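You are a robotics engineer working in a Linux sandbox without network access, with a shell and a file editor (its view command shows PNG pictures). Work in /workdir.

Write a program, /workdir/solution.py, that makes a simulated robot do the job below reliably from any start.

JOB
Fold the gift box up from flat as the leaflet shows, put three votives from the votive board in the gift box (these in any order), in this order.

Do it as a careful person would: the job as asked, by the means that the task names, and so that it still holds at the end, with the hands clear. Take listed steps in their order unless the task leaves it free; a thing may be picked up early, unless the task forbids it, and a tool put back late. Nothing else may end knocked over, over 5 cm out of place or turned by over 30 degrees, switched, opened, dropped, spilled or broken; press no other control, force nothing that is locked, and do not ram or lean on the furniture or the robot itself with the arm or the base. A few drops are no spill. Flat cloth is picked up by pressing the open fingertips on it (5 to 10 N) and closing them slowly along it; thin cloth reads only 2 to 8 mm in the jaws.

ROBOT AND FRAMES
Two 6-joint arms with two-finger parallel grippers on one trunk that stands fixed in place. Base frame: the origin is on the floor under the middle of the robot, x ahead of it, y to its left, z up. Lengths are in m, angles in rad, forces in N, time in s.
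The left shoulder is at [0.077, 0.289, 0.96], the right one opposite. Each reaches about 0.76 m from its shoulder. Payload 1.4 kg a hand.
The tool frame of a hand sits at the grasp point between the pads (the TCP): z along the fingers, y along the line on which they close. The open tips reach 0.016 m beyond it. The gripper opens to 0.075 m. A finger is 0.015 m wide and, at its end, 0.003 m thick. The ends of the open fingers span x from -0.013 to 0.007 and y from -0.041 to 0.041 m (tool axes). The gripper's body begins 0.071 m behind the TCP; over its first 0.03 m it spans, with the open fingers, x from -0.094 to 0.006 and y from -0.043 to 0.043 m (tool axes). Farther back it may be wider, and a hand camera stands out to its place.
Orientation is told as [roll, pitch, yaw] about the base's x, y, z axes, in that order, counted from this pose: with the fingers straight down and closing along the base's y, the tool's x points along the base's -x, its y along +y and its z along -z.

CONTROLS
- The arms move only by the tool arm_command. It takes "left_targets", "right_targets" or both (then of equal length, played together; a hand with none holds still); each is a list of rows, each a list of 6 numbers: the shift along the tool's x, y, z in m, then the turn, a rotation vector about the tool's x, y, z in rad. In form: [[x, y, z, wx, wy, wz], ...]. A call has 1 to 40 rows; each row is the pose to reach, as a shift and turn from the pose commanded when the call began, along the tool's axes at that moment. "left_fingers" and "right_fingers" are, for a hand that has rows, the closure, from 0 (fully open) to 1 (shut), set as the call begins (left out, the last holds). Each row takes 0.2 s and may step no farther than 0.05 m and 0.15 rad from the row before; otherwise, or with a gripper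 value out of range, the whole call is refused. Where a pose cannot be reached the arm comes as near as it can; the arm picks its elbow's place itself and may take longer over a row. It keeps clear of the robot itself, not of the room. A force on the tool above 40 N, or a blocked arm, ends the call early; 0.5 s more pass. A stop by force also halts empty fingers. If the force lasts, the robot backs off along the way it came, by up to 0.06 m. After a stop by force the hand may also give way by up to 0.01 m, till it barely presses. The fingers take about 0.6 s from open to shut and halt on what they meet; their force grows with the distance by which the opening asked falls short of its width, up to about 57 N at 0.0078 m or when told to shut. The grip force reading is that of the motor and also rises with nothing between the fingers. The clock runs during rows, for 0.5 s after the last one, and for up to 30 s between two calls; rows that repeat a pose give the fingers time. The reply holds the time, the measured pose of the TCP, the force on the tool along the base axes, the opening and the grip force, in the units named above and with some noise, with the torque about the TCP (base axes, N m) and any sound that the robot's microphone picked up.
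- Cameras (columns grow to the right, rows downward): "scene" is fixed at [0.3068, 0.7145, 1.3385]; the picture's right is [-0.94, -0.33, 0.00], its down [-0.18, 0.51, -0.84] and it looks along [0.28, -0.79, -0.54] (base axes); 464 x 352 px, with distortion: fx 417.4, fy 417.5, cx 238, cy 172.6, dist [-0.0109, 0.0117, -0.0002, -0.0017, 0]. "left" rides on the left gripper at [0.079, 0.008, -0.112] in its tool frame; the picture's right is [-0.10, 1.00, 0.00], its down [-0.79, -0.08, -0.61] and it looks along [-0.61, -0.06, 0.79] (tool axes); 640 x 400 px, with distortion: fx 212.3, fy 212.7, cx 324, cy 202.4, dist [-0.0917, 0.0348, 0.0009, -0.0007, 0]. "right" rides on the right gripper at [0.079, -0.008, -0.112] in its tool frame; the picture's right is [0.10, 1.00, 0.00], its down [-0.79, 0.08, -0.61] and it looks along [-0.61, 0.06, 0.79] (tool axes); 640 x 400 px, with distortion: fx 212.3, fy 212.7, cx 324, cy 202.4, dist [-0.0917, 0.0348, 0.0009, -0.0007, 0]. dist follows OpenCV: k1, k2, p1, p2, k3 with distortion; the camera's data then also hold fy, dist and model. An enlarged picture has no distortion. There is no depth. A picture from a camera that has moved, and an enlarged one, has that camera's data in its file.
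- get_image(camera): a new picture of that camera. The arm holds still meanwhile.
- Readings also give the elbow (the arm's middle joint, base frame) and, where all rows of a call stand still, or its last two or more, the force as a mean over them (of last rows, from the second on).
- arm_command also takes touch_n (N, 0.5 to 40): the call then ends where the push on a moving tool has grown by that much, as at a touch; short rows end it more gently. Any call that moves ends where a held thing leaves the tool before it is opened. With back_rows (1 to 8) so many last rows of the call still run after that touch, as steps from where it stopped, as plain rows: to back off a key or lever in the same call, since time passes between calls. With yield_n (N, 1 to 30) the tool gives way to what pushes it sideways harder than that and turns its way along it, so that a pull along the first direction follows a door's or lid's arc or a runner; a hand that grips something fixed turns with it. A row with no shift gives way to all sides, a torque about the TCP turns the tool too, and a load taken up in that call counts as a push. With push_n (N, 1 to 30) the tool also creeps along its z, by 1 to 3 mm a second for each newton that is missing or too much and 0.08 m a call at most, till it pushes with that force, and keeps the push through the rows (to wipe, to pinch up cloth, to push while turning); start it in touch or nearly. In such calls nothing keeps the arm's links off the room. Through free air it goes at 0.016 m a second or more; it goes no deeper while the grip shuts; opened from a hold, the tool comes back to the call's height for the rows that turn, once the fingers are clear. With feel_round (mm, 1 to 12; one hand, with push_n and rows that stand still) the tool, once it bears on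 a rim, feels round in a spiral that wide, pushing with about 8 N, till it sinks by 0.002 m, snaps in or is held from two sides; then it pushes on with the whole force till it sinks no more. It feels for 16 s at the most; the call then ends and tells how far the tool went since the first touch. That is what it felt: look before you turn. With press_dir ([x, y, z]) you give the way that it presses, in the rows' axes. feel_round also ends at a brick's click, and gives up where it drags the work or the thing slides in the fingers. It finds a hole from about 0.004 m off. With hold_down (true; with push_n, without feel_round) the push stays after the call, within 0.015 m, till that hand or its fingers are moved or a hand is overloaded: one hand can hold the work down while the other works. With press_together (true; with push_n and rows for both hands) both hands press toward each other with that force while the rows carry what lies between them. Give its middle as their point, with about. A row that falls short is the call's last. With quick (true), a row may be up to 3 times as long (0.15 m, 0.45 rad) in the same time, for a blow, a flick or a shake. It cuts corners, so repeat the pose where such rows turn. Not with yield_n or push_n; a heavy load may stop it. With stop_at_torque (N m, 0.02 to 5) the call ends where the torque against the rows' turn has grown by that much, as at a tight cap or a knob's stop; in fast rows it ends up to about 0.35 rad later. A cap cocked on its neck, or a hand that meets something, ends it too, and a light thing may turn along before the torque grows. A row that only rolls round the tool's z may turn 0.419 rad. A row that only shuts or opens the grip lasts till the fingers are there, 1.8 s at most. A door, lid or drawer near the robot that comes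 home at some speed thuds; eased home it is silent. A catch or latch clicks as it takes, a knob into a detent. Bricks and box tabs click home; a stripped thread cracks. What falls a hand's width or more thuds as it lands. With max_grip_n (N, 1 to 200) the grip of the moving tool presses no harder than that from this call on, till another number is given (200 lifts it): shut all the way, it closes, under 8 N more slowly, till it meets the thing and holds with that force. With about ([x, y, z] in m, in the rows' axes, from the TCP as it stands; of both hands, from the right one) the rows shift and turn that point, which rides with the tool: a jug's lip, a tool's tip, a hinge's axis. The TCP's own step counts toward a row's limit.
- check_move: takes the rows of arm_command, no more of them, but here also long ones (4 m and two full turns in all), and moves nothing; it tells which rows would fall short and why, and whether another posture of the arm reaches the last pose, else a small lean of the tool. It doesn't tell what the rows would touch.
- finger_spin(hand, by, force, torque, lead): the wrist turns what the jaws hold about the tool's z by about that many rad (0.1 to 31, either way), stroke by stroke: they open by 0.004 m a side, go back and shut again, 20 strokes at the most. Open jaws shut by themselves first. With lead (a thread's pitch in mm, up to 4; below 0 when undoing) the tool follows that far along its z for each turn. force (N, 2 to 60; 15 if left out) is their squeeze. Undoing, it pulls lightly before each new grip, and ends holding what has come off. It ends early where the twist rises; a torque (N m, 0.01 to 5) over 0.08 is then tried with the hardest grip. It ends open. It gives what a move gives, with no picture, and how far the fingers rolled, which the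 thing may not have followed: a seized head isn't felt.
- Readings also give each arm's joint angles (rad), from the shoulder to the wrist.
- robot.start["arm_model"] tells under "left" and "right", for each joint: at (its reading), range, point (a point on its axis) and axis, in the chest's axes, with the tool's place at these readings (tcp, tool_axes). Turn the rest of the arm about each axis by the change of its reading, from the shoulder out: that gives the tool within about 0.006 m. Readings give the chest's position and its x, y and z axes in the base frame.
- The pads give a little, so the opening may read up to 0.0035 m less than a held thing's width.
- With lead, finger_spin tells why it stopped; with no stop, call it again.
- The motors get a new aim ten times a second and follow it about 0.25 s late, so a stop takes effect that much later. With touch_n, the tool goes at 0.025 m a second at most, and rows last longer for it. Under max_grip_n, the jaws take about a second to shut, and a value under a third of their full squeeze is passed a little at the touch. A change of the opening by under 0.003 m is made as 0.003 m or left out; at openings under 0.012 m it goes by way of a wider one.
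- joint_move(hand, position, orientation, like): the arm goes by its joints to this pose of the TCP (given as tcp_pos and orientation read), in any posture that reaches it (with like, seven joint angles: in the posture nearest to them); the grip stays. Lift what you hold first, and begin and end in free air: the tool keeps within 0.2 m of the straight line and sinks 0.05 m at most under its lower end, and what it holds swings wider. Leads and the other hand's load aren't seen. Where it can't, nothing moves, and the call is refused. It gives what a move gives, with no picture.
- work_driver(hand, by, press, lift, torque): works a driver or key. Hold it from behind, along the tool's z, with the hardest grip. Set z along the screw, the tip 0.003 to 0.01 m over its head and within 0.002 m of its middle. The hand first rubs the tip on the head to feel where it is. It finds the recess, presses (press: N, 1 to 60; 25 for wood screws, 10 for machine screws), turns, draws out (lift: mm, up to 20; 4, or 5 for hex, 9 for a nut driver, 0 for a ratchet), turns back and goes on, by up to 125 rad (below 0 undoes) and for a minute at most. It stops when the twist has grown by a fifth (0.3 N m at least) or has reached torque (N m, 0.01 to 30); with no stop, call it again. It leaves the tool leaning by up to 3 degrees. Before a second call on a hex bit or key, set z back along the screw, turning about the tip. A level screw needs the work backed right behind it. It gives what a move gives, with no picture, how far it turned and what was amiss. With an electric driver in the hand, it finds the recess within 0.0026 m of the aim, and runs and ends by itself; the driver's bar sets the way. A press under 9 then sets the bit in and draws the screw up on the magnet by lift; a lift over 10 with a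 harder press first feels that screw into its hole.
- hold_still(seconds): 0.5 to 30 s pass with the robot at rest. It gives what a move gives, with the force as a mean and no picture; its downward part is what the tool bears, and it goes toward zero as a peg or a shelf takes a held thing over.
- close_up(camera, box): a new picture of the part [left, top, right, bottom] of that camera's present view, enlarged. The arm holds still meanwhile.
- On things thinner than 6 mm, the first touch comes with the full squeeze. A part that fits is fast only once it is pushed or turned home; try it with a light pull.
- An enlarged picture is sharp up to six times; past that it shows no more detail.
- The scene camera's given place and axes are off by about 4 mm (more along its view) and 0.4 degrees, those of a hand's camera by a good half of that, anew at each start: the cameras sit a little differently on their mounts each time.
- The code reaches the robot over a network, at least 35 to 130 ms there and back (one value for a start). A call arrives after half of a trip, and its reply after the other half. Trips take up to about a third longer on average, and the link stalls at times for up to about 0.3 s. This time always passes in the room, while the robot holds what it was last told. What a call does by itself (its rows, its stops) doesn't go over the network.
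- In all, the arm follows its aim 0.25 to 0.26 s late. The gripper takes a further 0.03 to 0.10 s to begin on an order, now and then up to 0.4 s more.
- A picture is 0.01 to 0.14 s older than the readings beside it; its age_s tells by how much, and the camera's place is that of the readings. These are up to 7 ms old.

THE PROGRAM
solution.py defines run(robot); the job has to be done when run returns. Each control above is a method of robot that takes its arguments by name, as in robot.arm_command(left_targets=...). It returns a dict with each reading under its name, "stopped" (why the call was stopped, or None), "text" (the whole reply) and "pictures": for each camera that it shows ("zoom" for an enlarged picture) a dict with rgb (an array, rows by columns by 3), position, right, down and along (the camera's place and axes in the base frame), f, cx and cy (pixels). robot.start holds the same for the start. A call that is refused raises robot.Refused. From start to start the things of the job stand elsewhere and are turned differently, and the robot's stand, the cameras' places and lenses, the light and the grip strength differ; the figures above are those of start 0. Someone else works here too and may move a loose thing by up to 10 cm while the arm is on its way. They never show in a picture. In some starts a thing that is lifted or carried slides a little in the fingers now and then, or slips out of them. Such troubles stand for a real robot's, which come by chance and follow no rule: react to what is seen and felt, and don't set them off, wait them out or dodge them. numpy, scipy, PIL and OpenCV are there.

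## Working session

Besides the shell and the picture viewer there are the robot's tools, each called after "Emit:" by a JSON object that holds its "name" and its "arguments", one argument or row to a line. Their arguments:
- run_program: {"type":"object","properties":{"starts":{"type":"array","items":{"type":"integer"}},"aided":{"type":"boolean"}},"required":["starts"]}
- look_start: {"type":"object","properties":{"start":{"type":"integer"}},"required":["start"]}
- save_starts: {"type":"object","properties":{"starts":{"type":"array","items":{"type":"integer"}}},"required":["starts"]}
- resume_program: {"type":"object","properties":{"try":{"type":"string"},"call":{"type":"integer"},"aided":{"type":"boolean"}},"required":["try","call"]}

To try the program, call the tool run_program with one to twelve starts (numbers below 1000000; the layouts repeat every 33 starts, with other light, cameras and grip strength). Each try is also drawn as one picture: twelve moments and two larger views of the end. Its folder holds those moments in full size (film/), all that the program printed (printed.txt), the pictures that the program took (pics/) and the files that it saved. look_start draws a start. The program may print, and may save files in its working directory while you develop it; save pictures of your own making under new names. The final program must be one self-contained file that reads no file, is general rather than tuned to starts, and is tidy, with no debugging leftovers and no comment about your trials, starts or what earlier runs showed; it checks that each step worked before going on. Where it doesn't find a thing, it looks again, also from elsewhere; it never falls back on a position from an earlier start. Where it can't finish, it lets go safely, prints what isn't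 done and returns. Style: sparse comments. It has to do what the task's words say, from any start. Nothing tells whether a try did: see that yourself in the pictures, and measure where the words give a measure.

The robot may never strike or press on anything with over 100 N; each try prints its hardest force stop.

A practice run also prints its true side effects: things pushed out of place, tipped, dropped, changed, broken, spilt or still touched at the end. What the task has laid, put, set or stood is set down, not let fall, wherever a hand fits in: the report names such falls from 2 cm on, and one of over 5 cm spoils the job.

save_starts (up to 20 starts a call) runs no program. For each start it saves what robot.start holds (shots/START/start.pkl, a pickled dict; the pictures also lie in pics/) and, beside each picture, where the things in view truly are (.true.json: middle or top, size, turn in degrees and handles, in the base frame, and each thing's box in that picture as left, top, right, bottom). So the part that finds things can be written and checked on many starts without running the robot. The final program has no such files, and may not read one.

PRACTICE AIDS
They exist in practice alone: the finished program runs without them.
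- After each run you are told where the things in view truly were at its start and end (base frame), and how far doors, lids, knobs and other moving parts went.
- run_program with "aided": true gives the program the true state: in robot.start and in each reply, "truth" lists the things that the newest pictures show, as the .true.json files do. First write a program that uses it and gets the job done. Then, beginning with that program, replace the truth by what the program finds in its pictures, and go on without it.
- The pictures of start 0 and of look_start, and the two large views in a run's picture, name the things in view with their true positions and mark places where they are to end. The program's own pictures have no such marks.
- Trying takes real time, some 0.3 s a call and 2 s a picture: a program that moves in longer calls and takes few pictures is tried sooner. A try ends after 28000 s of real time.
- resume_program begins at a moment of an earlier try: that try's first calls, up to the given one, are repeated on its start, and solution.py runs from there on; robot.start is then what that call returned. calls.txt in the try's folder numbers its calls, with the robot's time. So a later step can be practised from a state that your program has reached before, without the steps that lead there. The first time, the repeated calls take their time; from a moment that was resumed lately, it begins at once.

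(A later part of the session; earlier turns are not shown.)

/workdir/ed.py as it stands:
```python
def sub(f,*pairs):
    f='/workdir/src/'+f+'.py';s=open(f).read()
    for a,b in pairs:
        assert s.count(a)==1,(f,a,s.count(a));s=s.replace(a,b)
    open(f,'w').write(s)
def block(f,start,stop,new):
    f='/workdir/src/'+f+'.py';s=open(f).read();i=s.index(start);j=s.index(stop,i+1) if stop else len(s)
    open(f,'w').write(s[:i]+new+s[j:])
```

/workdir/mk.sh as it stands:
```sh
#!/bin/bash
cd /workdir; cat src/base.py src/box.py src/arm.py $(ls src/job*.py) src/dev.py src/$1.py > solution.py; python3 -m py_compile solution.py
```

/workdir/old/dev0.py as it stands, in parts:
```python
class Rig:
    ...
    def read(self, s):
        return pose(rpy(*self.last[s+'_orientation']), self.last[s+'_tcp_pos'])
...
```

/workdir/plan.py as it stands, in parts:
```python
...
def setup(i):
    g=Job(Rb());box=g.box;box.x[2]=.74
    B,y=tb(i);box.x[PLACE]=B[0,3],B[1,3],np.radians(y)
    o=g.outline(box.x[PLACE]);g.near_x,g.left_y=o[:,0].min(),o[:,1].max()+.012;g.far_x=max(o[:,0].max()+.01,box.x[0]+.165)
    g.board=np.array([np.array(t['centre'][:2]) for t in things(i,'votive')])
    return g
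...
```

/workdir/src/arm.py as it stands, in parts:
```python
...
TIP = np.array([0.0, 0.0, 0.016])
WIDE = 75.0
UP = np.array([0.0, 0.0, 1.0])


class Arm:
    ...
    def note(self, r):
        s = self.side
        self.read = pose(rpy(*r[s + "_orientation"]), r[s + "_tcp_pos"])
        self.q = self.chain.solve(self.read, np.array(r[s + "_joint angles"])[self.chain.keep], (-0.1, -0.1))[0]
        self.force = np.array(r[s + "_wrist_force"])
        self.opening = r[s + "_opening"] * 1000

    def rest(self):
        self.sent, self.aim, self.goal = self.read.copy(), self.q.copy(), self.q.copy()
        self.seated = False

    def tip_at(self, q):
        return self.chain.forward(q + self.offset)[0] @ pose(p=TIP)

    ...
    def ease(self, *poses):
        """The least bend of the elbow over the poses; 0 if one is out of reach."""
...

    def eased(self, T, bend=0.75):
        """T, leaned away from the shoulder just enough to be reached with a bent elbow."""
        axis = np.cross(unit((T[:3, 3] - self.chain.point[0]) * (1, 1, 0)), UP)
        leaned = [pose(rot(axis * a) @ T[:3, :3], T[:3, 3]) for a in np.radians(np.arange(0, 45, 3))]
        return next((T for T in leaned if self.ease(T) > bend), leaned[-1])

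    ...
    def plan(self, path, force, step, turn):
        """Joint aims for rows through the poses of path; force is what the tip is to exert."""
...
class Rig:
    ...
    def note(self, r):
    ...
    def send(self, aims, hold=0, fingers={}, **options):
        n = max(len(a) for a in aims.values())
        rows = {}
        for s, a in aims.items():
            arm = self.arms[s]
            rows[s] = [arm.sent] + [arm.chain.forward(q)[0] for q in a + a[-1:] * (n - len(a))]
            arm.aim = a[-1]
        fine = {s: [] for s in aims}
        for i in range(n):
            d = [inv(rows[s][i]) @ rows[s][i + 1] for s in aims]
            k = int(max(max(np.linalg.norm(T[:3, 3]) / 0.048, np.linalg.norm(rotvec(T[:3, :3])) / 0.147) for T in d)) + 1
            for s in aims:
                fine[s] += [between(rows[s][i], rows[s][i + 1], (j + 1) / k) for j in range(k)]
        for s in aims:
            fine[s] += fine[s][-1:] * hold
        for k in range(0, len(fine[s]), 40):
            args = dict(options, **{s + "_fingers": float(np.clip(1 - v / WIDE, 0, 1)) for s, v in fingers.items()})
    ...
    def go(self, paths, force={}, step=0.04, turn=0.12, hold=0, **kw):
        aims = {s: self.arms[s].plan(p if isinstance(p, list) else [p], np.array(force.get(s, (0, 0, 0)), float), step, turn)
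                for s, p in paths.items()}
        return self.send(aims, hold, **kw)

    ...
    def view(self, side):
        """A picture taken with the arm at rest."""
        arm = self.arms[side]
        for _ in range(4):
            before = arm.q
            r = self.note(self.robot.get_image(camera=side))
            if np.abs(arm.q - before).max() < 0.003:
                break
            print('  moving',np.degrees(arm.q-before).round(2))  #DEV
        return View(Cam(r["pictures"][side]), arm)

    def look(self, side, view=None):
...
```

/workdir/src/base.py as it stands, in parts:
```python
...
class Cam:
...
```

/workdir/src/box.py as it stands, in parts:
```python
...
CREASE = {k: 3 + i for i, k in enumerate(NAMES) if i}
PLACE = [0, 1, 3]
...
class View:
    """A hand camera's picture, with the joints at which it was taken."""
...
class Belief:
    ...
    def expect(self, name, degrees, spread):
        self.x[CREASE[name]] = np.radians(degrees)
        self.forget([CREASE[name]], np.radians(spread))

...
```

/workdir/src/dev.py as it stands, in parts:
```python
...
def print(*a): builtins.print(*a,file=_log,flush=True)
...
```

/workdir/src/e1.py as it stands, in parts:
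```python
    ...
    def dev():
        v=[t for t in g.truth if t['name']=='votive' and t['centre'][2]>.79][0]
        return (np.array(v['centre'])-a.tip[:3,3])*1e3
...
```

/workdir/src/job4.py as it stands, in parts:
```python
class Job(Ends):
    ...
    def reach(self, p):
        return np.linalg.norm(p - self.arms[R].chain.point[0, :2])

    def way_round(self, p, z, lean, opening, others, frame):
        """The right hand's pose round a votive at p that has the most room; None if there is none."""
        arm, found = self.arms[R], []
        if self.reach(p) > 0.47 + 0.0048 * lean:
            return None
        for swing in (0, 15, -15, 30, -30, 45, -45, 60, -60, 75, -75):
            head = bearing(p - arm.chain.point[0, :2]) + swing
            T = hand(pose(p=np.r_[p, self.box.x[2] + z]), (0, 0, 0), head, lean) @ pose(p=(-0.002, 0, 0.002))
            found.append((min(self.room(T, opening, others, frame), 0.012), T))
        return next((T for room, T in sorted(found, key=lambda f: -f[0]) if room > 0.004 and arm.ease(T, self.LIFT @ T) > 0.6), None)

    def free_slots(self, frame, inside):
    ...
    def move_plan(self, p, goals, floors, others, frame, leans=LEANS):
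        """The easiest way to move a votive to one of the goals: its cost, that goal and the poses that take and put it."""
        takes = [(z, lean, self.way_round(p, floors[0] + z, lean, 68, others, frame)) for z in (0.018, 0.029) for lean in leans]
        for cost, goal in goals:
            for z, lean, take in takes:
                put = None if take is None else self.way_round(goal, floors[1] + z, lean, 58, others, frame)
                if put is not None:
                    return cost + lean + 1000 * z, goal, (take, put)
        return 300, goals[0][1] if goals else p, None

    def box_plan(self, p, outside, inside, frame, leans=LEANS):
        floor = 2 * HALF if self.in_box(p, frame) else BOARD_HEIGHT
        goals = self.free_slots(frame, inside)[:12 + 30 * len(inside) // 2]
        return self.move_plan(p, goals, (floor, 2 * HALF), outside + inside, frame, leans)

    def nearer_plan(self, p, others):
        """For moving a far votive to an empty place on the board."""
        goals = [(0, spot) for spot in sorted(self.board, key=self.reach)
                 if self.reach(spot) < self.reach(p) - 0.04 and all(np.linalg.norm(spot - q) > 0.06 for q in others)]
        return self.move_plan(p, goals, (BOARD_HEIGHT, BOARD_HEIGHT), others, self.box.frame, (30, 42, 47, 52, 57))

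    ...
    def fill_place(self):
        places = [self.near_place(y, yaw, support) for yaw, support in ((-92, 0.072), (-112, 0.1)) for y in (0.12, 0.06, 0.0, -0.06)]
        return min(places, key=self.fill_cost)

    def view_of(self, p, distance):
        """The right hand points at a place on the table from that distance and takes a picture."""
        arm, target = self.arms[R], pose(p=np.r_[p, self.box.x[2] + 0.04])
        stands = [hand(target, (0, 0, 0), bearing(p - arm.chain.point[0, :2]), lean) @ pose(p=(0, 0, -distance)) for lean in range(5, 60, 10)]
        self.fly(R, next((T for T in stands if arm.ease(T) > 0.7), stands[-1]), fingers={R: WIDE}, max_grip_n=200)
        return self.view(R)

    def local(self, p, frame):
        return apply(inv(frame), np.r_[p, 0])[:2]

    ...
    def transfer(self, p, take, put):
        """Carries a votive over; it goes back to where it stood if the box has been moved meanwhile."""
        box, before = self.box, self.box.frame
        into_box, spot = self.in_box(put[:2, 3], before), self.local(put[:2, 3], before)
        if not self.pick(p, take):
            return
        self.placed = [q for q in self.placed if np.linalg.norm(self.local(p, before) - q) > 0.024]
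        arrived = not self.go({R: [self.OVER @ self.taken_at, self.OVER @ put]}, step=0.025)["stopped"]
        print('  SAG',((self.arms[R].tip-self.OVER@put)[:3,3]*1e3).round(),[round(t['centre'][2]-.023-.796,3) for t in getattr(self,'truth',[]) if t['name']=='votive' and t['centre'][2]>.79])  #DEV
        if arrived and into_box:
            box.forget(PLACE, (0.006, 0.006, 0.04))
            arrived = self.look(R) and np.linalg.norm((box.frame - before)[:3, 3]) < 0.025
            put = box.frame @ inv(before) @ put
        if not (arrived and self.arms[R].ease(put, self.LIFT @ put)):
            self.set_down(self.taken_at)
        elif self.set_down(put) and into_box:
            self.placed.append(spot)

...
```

```bash
cd /workdir && cat plan4.py; python3 - <<'EOF'
import sys;sys.path.insert(0,'/workdir')
from ed import *
sub('arm',
('''        """A picture taken with the arm at rest."""
        arm = self.arms[side]
        for _ in range(4):
            before = arm.q
            r = self.note(self.robot.get_image(camera=side))
            if np.abs(arm.q - before).max() < 0.003:
                break
            print('  moving',np.degrees(arm.q-before).round(2))  #DEV
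        return View(Cam(r["pictures"][side]), arm)
''','''        """A picture taken once the arm has come to rest."""
        arm = self.arms[side]
        self.send({side: [arm.aim]}, 5)
        return View(Cam(self.note(self.robot.get_image(camera=side))["pictures"][side]), arm)
'''),
("def eased(self, T, bend=0.75):","def eased(self, T, bend=BEND):"),
("""WIDE = 75.0
""","""WIDE = 75.0
# With its elbow straighter than this, an arm sways.
BEND = 0.85
"""),
("""            arm.aim = a[-1]
        fine""","""            arm.aim = a[-1]
            dev_bend(s, a, arm)  #DEV
        fine"""))
sub('job4',
("""        return next((T for room, T in sorted(found, key=lambda f: -f[0]) if room > 0.004 and arm.ease(T, self.LIFT @ T) > 0.6), None)
""","""        bend = BEND if lean < 50 else 0.6
        return next((T for room, T in sorted(found, key=lambda f: -f[0]) if room > 0.004 and arm.ease(T, self.OVER @ T) > bend), None)
"""),
("if arm.ease(T) > 0.7), stands[-1])","if arm.ease(T) > BEND), stands[-1])"))
open('/workdir/src/dev.py','a').write('''LASTB=['']
def dev_bend(s,a,arm):
    import inspect
    m=min(q[2] for q in a)
    if m<0.76:
        f=[f.function for f in inspect.stack(0)[2:7] if f.function not in('send','go','fly','settle','push','view','look','grip','release')][:1]
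        if str(f)+s!=LASTB[0]: print(f'  BEND {s[0]} {f[0]} {np.degrees(m):.0f} z {arm.tip_at(a[-1])[2,3]:.2f}')
        LASTB[0]=str(f)+s
    else: LASTB[0]=''
''')
EOF
(timeout 560 python3 plan4.py $(seq 0 16) > /tmp/a.txt 2>&1 &  timeout 560 python3 plan4.py $(seq 17 32) > /tmp/b.txt 2>&1; wait; cat /tmp/a.txt /tmp/b.txt)
```

```text
from plan import *
import os
exec(open('plan3.py').read().split('def route')[0])
def route(g,place,i,support=.06,show=False):
    box=g.box
    if hasattr(g,'route'): r=[box.x[PLACE]]+g.route(place,support)
    else:
        way=place-box.x[PLACE];count=int(max(np.linalg.norm(way[:2])/.03,abs(way[2])/.15))+1
        r=[box.x[PLACE]]+[g.clear_place(box.x[PLACE]+way*(k+1)/count,support) for k in range(count-1)]+[place]
    G=np.min([gap(g,a+s*(b-a),i) for a,b in zip(r,r[1:]) for s in(.25,.5,.75,1)],0)
    if show: print([f(a)+'%.0f'%(gap(g,a,i)[0]*1e3) for a in r])
    box.x[PLACE]=place
    return f'{f(place)}[{G[0]*1e3:.0f}'+(f',M{G[1]*1e3:.0f}' if G[1]<.05 else '')+']'
if __name__=='__main__':
  for i in (map(int,sys.argv[1:]) if sys.argv[1:] else range(33)):
    g=setup(i);g.board=g.board+np.random.default_rng(int(os.environ.get('S',0))+i).normal(0,.004,(3,2))+np.random.default_rng(int(os.environ.get('S',0))+i+99).normal(0,.004,2);box=g.box;t=time.time();s=f'{i}';show=len(sys.argv)==2
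    for w in(-1,1):
        p=g.wall_place(w);s+=' '+((route(g,p,i,.065,show) if w>0 else f(p)) if not g.is_at(p) else 'stay')+'%.2f'%g.stance(g.framed(p),w,0)[0];box.x[PLACE]=p
        box.expect(('wall',w),90,1)
        for e in(-1,1): box.expect(('ear',w,e),-30,1)
    for k in range(2):
        p=g.end_place();s+=' '+route(g,p,i,.06,show)+f'{g.end_stance(g.framed(p))[0]:.1f}'
        for n in('outer','top','inner'): box.expect((n,-1),90,1)
        for w in(-1,1): box.expect(('ear',w,-1),90,1)
        if not k: box.swap_ends()
    p=g.fill_place();s+=' F'+route(g,p,i,.06)+'%.0f'%g.fill_cost(p)
    print(s.replace('0.','.'),flush=True)
0 (.45 .10 -117)1.29 (.44 .10 -50)[65]1.12 (.43 .06 -78)[29]2.2 (.43 .04 -78)[30]2.2 F(.44 -.04 -92)[29]320
1 stay1.42 (.38 .14 -50)[83]1.35 (.38 .10 -88)[52]2.2 (.38 .10 -88)[47]2.2 F(.38 .00 -92)[55]91
2 stay1.64 (.37 .19 -50)[46]1.30 (.39 .18 -68)[28]2.2 (.37 .10 -88)[27]2.2 F(.37 .08 -92)[34]91
3 stay1.29 (.39 .12 -50)[31]1.31 (.39 .12 -88)[37]2.2 (.39 .04 -88)[36]2.2 F(.40 .02 -92)[37]92
4 stay1.37 (.37 .12 -50)[129]1.40 (.37 .04 -88)[56]2.2 (.37 .04 -88)[54]2.2 F(.37 -.06 -92)[59]100
5 stay1.30 (.44 .25 -36)[29]1.14 (.44 .26 -78)[27]2.1 (.44 .16 -78)[27]2.2 F(.45 .00 -92)[25]159
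6 stay1.28 (.44 .21 -43)[59]1.13 (.45 .25 -78)[38]2.1 (.43 .16 -78)[36]2.2 F(.46 .15 -92)[50]405
7 (.44 .25 -104)1.41 (.43 .25 -43)[28]1.10 (.44 .25 -78)[34]2.1 (.44 .16 -88)[34]2.2 F(.45 .15 -92)[39]452
8 stay1.38 (.40 .16 -50)[41]1.23 (.39 .13 -78)[16]2.2 (.40 .10 -88)[17]2.2 F(.41 .03 -92)[19]122
9 (.49 .20 -86)1.28 (.48 .15 -43)[26]1.15 (.47 .16 -78)[25]2.1 (.47 .10 -68)[20]2.2 F(.48 .07 -92)[24]149
10 stay1.26 (.43 .09 -50)[10]1.15 (.42 .10 -68)[28]2.2 (.42 .04 -68)[35]2.2 F(.44 .00 -92)[41]108
11 stay1.37 (.39 .25 -50)[73]1.09 (.40 .21 -88)[35]2.2 (.40 .16 -88)[30]2.2 F(.40 .09 -92)[31]110
12 stay1.38 (.39 .19 -50)[34]1.19 (.39 .19 -68)[31]2.2 (.40 .10 -88)[30]2.2 F(.40 .08 -92)[32]118
13 stay1.36 (.40 .21 -50)[29]1.13 (.41 .24 -78)[31]2.1 (.41 .16 -88)[35]2.2 F(.41 .14 -92)[37]162
14 stay1.16 (.46 .07 -50)[96]1.16 (.45 .04 -68)[69]2.2 (.45 .04 -68)[60]2.2 F(.46 -.06 -92)[72]91
15 stay1.36 (.41 .19 -50)[86]1.15 (.43 .18 -68)[34]2.2 (.41 .10 -88)[30]2.2 F(.41 .09 -92)[49]127
16 stay1.32 (.41 .13 -50)[119]1.21 (.40 .04 -78)[27]2.2 (.42 .04 -88)[28]2.2 F(.42 .00 -92)[90]130
17 stay1.30 (.37 .12 -50)[21]1.41 (.40 .12 -68)[33]2.2 (.37 .04 -88)[24]2.2 F(.37 .06 -92)[50]82
18 stay1.26 (.45 .19 -43)[30]1.15 (.45 .16 -68)[32]2.2 (.45 .10 -78)[30]2.2 F(.46 .06 -92)[31]143
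19 stay1.29 (.41 .12 -50)[31]1.21 (.41 .12 -68)[29]2.2 (.42 .04 -88)[28]2.2 F(.42 .02 -92)[34]110
20 stay1.37 (.37 .12 -50)[65]1.41 (.37 .08 -68)[39]2.2 (.37 .04 -88)[35]2.2 F(.35 -.06 -92)[30]106
21 stay1.30 (.44 .06 -50)[51]1.17 (.43 .04 -78)[43]2.2 (.43 .04 -68)[39]2.2 F(.45 -.06 -92)[42]91
22 (.44 .07 -107)1.27 (.43 .07 -50)[56]1.15 (.42 .04 -68)[27]2.2 (.42 .04 -68)[26]2.2 F(.44 -.06 -92)[34]83
23 stay1.29 (.37 .02 -50)[20]1.37 (.37 .03 -68)[31]2.2 (.37 .03 -68)[32]2.2 F(.37 -.06 -92)[49]54
24 stay1.43 (.37 .12 -50)[35]1.41 (.38 .10 -68)[26]2.2 (.37 .04 -88)[26]2.2 F(.37 .00 -92)[27]64
25 stay1.30 (.38 .14 -50)[14]1.32 (.38 .16 -68)[20]2.2 (.39 .10 -88)[24]2.2 F(.39 .06 -92)[31]100
26 stay1.29 (.37 .02 -50)[57]1.37 (.37 .02 -68)[71]2.2 (.37 .02 -68)[71]2.2 F(.37 -.06 -92)[100]81
27 stay1.57 (.36 .21 -50)[93]1.27 (.37 .16 -88)[35]2.2 (.37 .16 -88)[34]2.2 F(.37 .06 -92)[47]92
28 stay1.30 (.42 .17 -50)[45]1.13 (.42 .13 -78)[22]2.2 (.43 .10 -88)[23]2.2 F(.43 .06 -92)[53]334
29 stay1.28 (.45 .16 -50)[15]1.10 (.44 .14 -78)[26]2.2 (.44 .10 -78)[26]2.2 F(.46 .03 -92)[28]124
30 stay1.46 (.37 .19 -50)[62]1.30 (.36 .14 -88)[26]2.2 (.37 .10 -88)[24]2.2 F(.35 .04 -92)[26]91
31 stay1.27 (.43 .14 -50)[43]1.12 (.42 .12 -68)[28]2.2 (.44 .10 -88)[29]2.2 F(.44 .06 -92)[75]130
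32 stay1.35 (.37 .17 -50)[18]1.34 (.37 .17 -88)[26]2.2 (.37 .10 -88)[31]2.2 F(.37 .06 -92)[32]83
```

```bash
cd /workdir && cat > plan5.py <<'EOF'
from plan import *
import os,plan
exec(open('plan3.py').read().split('def route')[0])
for i in map(int,sys.argv[1:]):
    g=setup(i);box=g.box
    for n in CREASE: box.expect(n,90,1)
    box.x[PLACE]=(.43,.1,np.radians(-88))
    G=g.way_round.__func__.__globals__
    for bend in (.6,.78,.85):
        G['BEND']=bend
        p=g.fill_place();box.x[PLACE]=p;frame=box.frame
        outside=sorted(g.board,key=g.reach);inside=[];s=f'{i} {bend} {f(p)}'
        while outside:
            v=outside.pop(0);c,goal,poses=g.box_plan(v,outside,inside,frame);how=''
            if not poses:
                c,v2,poses=g.nearer_plan(v,outside+inside);how='N'
                if poses:
                    how+='%.0f>'%np.degrees(np.arccos(-poses[0][2,2]));c,goal,poses=g.box_plan(v2,outside,inside,frame)
            s+=f' r{g.reach(v):.3f} {how}'+('%.0f'%np.degrees(np.arccos(-poses[0][2,2]))+str((g.local(goal,frame)*1e3).round()) if poses else 'FAIL');inside.append(goal)
        print(s.replace('0.','.'),flush=True)
EOF
(timeout 500 python3 plan5.py 0 6 5 9 > /tmp/a.txt 2>&1 &  timeout 500 python3 plan5.py 7 28 13 18 > /tmp/b.txt 2>&1; wait; cat /tmp/a.txt /tmp/b.txt)
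```

```text
0 .6 (.44 .00 -92) r.472 22[-62.   .] r.559 30[-6. -.] r.646 42[5.  .]
0 .78 (.44 -.04 -92) r.472 22[-62.   .] r.559 30[-6. -.] r.646 N47>3[5.  .]
0 .85 (.44 -.04 -92) r.472 22[-62.   .] r.559 30[-6. -.] r.646 N47>3[5.  .]
6 .6 (.45 .14 -92) r.451 42[-54.  -.] r.461 30[2. .] r.487 22[58. -.]
6 .78 (.45 .14 -92) r.451 42[-54.   .] r.461 36[2. .] r.487 30[58.  .]
6 .85 (.45 .14 -92) r.451 42[-46.   .] r.461 36[1.  .] r.487 30[66.  .]
5 .6 (.45 .00 -92) r.548 22[-62.   .] r.571 30[-6.  .] r.606 36[5.  .]
5 .78 (.45 .06 -92) r.548 30[-62.   .] r.571 30[-6.  .] r.606 36[5.  .]
5 .85 (.45 .00 -92) r.548 30[-62.   .] r.571 30[-6.  .] r.606 42[5.  .]
9 .6 (.48 .08 -92) r.509 36[-62.   .] r.518 30[-6.  .] r.543 22[5.  .]
9 .78 (.48 .08 -92) r.509 42[-62.   .] r.518 30[-6.  .] r.543 30[5.  .]
9 .85 (.48 .08 -92) r.509 42[-62.   .] r.518 30[-6.  .] r.543 30[5.  .]
7 .6 (.44 .15 -92) r.407 42[-54.   .] r.454 30[2. .] r.512 30[58.  .]
7 .78 (.44 .15 -92) r.407 42[-38.   .] r.454 30[18.  .] r.512 N30>FAIL
7 .85 (.44 .15 -92) r.407 42[-38.   .] r.454 36[18.  .] r.512 N30>FAIL
28 .6 (.43 .04 -92) r.495 22[-62.   .] r.581 30[-6. -.] r.668 N47>12[5.  .]
28 .78 (.43 .06 -92) r.495 30[-62.   .] r.581 36[-6. -.] r.668 N52>22[5.  .]
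28 .85 (.43 .06 -92) r.495 30[-62.   .] r.581 36[-6. -.] r.668 N52>22[5.  .]
13 .6 (.41 .13 -92) r.415 36[-62.   .] r.482 30[-6.  .] r.554 30[5.  .]
13 .78 (.41 .13 -92) r.415 36[-62.   .] r.482 30[-6.  .] r.554 30[5.  .]
13 .85 (.41 .13 -92) r.415 36[-54.   .] r.482 30[2. .] r.554 30[58.  .]
18 .6 (.46 .06 -92) r.516 30[-62.   .] r.526 22[-6. -.] r.550 22[5.  .]
18 .78 (.46 .06 -92) r.516 36[-62.   .] r.526 30[-6. -.] r.550 30[5.  .]
18 .85 (.46 .06 -92) r.516 36[-62.   .] r.526 30[-6. -.] r.550 30[5.  .]
```

```bash
cd /workdir && python3 - <<'EOF'
import sys;sys.path.insert(0,'/workdir')
from ed import *
sub('job4',
('''        """The right hand's pose round a votive at p that has the most room; None if there is none."""
        arm, found = self.arms[R], []
        if self.reach(p) > 0.47 + 0.0048 * lean:
            return None
''','''        """The right hand's best pose round a votive at p, after the elbow's bend there (0 if there is none)."""
        arm, found, best = self.arms[R], [], (0.0, None)
        if self.reach(p) > 0.47 + 0.0048 * lean:
            return best
'''),
('''        bend = BEND if lean < 50 else 0.6
        return next((T for room, T in sorted(found, key=lambda f: -f[0]) if room > 0.004 and arm.ease(T, self.OVER @ T) > bend), None)
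''','''        for room, T in sorted(found, key=lambda f: -f[0]):
            if room > 0.004 and best[0] < BEND:
                bend = arm.ease(T, self.LIFT @ T)
                best = (min(bend, BEND), T) if bend > max(best[0] + 0.04, 0.6) else best
        return best
'''),
('''        takes = [(z, lean, self.way_round(p, floors[0] + z, lean, 68, others, frame)) for z in (0.018, 0.029) for lean in leans]
        for cost, goal in goals:
            for z, lean, take in takes:
                put = None if take is None else self.way_round(goal, floors[1] + z, lean, 58, others, frame)
                if put is not None:
                    return cost + lean + 1000 * z, goal, (take, put)
''','''        takes = [(z, lean, *self.way_round(p, floors[0] + z, lean, 68, others, frame)) for z in (0.018, 0.029) for lean in leans]
        for cost, goal in goals:
            plans = []
            for z, lean, bend, take in takes:
                other_bend, put = self.way_round(goal, floors[1] + z, lean, 58, others, frame) if bend else (0, None)
                if other_bend:
                    plans.append((cost + lean + 1000 * z + 150 * (2 * BEND - bend - other_bend), goal, (take, put)))
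            if plans:
                return min(plans, key=lambda plan: plan[0])
'''),
("""self.OVER @ put]}, step=0.025)""","""self.OVER @ put]}, step=0.016)"""))
s=open('plan5.py').read()
s=s.replace("for bend in (.6,.78,.85):","for bend in (.85,):").replace("p=g.fill_place();","t=time.time();p=g.fill_place();t=time.time()-t;").replace("s=f'{i} {bend} {f(p)}'","s=f'{i} {t:.0f}s {f(p)}'")
s=s.replace("+str((g.local(goal,frame)*1e3).round())","+' b%.0f/%.0f'%tuple(np.degrees(g.arms[R].ease(T,g.LIFT@T)) for T in poses)+' z%.0f'%((poses[0][2,3]-.746)*1e3)+str((g.local(goal,frame)*1e3).round())")
open('plan5.py','w').write(s)
EOF
(timeout 560 python3 plan5.py $(seq 0 16) > /tmp/a.txt 2>&1 &  timeout 560 python3 plan5.py $(seq 17 32) > /tmp/b.txt 2>&1; wait; cat /tmp/a.txt /tmp/b.txt)
```

```text
0 8s (.44 .00 -92) r.472 22 b85/50 z17[-62.   .] r.559 30 b64/81 z17[-6. -.] r.646 42 b43/105 z18[5.  .]
1 6s (.38 .00 -92) r.386 22 b112/73 z17[-62.   .] r.472 3 b52/64 z16[-6. -.] r.558 30 b64/108 z17[5.  .]
2 4s (.37 .08 -92) r.294 22 b134/48 z17[-62.   .] r.319 12 b117/52 z16[-6.  .] r.364 3 b92/61 z16[5.  .]
3 4s (.40 .01 -92) r.324 22 b127/65 z17[-62.   .] r.409 3 b75/54 z16[-6. -.] r.495 12 b52/84 z16[5.  .]
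4 6s (.37 -.06 -92) r.395 12 b95/81 z16[-62.   .] r.482 3 b50/85 z16[-6.  .] r.568 30 b59/115 z17[5.  .]
5 12s (.45 -.06 -92) r.548 22 b48/69 z17[-62.   .] r.571 30 b57/85 z17[-6.  .] r.606 36 b53/98 z18[5.  .]
6 7s (.45 .14 -92) r.451 42 b119/51 z29[-54.   .] r.461 30 b101/50 z17[2. .] r.487 22 b79/48 z17[58.  .]
7 7s (.44 .15 -92) r.407 42 b130/46 z29[-54.   .] r.454 36 b111/53 z18[2. .] r.512 30 b84/55 z17[58.  .]
8 7s (.41 .05 -92) r.445 22 b94/51 z17[-62.   .] r.528 22 b60/69 z17[-6.  .] r.613 36 b48/100 z18[5.  .]
9 6s (.48 .08 -92) r.509 42 b102/65 z29[-62.   .] r.518 30 b81/51 z17[-6.  .] r.543 22 b52/54 z17[5.  .]
10 6s (.44 -.01 -92) r.387 22 b111/59 z17[-62.   .] r.472 3 b52/53 z16[-6.  .] r.558 30 b64/90 z17[5.  .]
11 4s (.40 .09 -92) r.353 30 b130/53 z17[-62.   .] r.423 22 b101/55 z17[-6.  .] r.498 12 b51/61 z16[5.  .]
12 5s (.40 .08 -92) r.396 30 b119/57 z17[-62.   .] r.475 22 b84/59 z17[-6.  .] r.556 30 b65/88 z17[5.  .]
13 6s (.41 .13 -92) r.415 36 b120/51 z29[-62.   .] r.482 30 b94/56 z17[-6.  .] r.554 30 b66/71 z17[5.  .]
14 3s (.46 -.06 -92) r.367 22 b116/64 z17[-62.   .] r.453 3 b54/52 z16[-6.  .] r.539 22 b54/85 z17[5.  .]
15 4s (.41 .08 -92) r.424 30 b112/51 z17[-62.   .] r.467 22 b86/53 z17[-6.  .] r.521 22 b64/74 z17[5.  .]
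16 4s (.42 -.06 -92) r.444 3 b57/51 z27[-62.   .] r.530 22 b59/88 z17[-6.  .] r.616 42 b62/109 z18[5.  .]
17 5s (.37 .04 -92) r.366 22 b117/67 z17[-62.   .] r.428 3 b67/53 z16[-6.  .] r.497 12 b51/85 z16[5.  .]
18 8s (.46 .06 -92) r.516 30 b82/48 z17[-62.   .] r.526 22 b62/52 z17[-6. -.] r.550 22 b47/65 z17[5.  .]
19 6s (.42 .02 -92) r.412 22 b104/54 z17[-62.   .] r.492 12 b54/59 z16[-6. -.] r.575 30 b55/97 z17[5.  .]
20 6s (.35 -.05 -92) r.428 3 b66/67 z27[-62.   .] r.511 22 b69/106 z17[-6. -.] r.596 36 b59/119 z18[5. -.]
21 8s (.45 -.06 -92) r.386 22 b111/70 z17[-62.   .] r.473 3 b51/60 z16[-6.  .] r.559 30 b64/95 z17[5.  .]
22 7s (.44 -.06 -92) r.357 22 b119/74 z17[-62.   .] r.444 3 b59/64 z16[-6.  .] r.531 22 b59/93 z17[5.  .]
23 5s (.37 -.06 -92) r.289 12 b124/81 z16[-62.   .] r.376 3 b88/85 z16[-6.  .] r.463 3 b50/98 z16[5.  .]
24 5s (.37 .01 -92) r.304 22 b132/74 z17[-62.   .] r.381 3 b86/66 z16[-6.  .] r.461 3 b49/82 z16[5.  .]
25 5s (.39 .06 -92) r.331 22 b125/51 z17[-62.   .] r.404 12 b92/53 z16[-6.  .] r.481 3 b51/60 z16[5.  .]
26 6s (.37 -.06 -92) r.393 12 b96/81 z16[-62.   .] r.478 3 b53/85 z16[-6.  .] r.564 30 b61/115 z17[5.  .]
27 5s (.37 .05 -92) r.343 22 b122/64 z17[-62.   .] r.414 3 b73/49 z16[-6.  .] r.492 12 b55/83 z16[5.  .]
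28 6s (.43 .06 -92) r.495 30 b90/55 z17[-62.   .] r.581 30 b51/69 z17[-6. -.] r.668 N52>12 b52/60 z16[5.  .]
29 6s (.46 .06 -92) r.431 30 b110/50 z17[-62.   .] r.511 22 b69/49 z17[-6. -.] r.593 36 b61/84 z18[5.  .]
30 3s (.37 .04 -92) r.365 22 b117/65 z17[-62.   .] r.450 3 b56/51 z16[-6.  .] r.536 22 b56/95 z17[5.  .]
31 5s (.44 .02 -92) r.437 22 b96/51 z17[-62.   .] r.520 22 b64/68 z17[-6. -.] r.604 36 b54/89 z18[5.  .]
32 3s (.37 .07 -92) r.431 22 b98/55 z17[-62.   .] r.450 12 b75/57 z16[-6.  .] r.485 12 b59/78 z16[5.  .]
```

```bash
cd /workdir && python3 - <<'EOF'
import sys;sys.path.insert(0,'/workdir')
from ed import *
sub('job4',
("cost + lean + 1000 * z + 150","cost + lean + 3000 * (z - 0.018) + 150"),
("""        arrived = not self.go({R: [self.OVER @ self.taken_at, self.OVER @ put]}, step=0.016)["stopped"]
""","""        arrived = not self.go({R: [arm.eased(self.OVER @ T) for T in (self.taken_at, put)]}, step=0.016)["stopped"]
"""),
("""        box, before = self.box, self.box.frame
        into_box""","""        arm, box, before = self.arms[R], self.box, self.box.frame
        into_box"""),
("if not (arrived and self.arms[R].ease(put, self.LIFT @ put)):","if not (arrived and arm.ease(put, self.LIFT @ put)):"))
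EOF
./mk.sh main; cp -r src old/src_105; cat sum.py
```

```text
import sys,glob,re
for d in sorted(glob.glob(f'runs/{sys.argv[1]}*')):
    out=[];last=None
    for l in open(d+'/log.txt'):
        l=l.strip()
        m=re.match(r'> ([a-z]+-?1?)_(\d+) #(\d+)',l)
        if m:
            k=m[1]
            if k.startswith('wall'):
                if k!=last: out.append('|'+k)
                a=[int(v) for v in re.findall(r'\b[fb]w=(-?\d+)',l)]
                out.append(str((max(a) if k=='wall-1' else min(a) if len(a)>1 else 0) if a else 0))
            elif k in('held','end','fill','trouble'): out.append(f'{k}_{m[2]}#{m[3]}')
            last=k
        elif l.startswith('TEXT'):
            out.append('<click>' if 'click' in l else '<'+re.sub(r'stopped in row \d+ |; the commanded.*|\(the readings.*| hand| the','',l[5:])[:70]+'>')
        elif re.match('Trouble|LOST|The |Not done|[A-Za-z]*Error',l): out.append('['+l[:90]+']')
    print(d[5:],' '.join(out))
```

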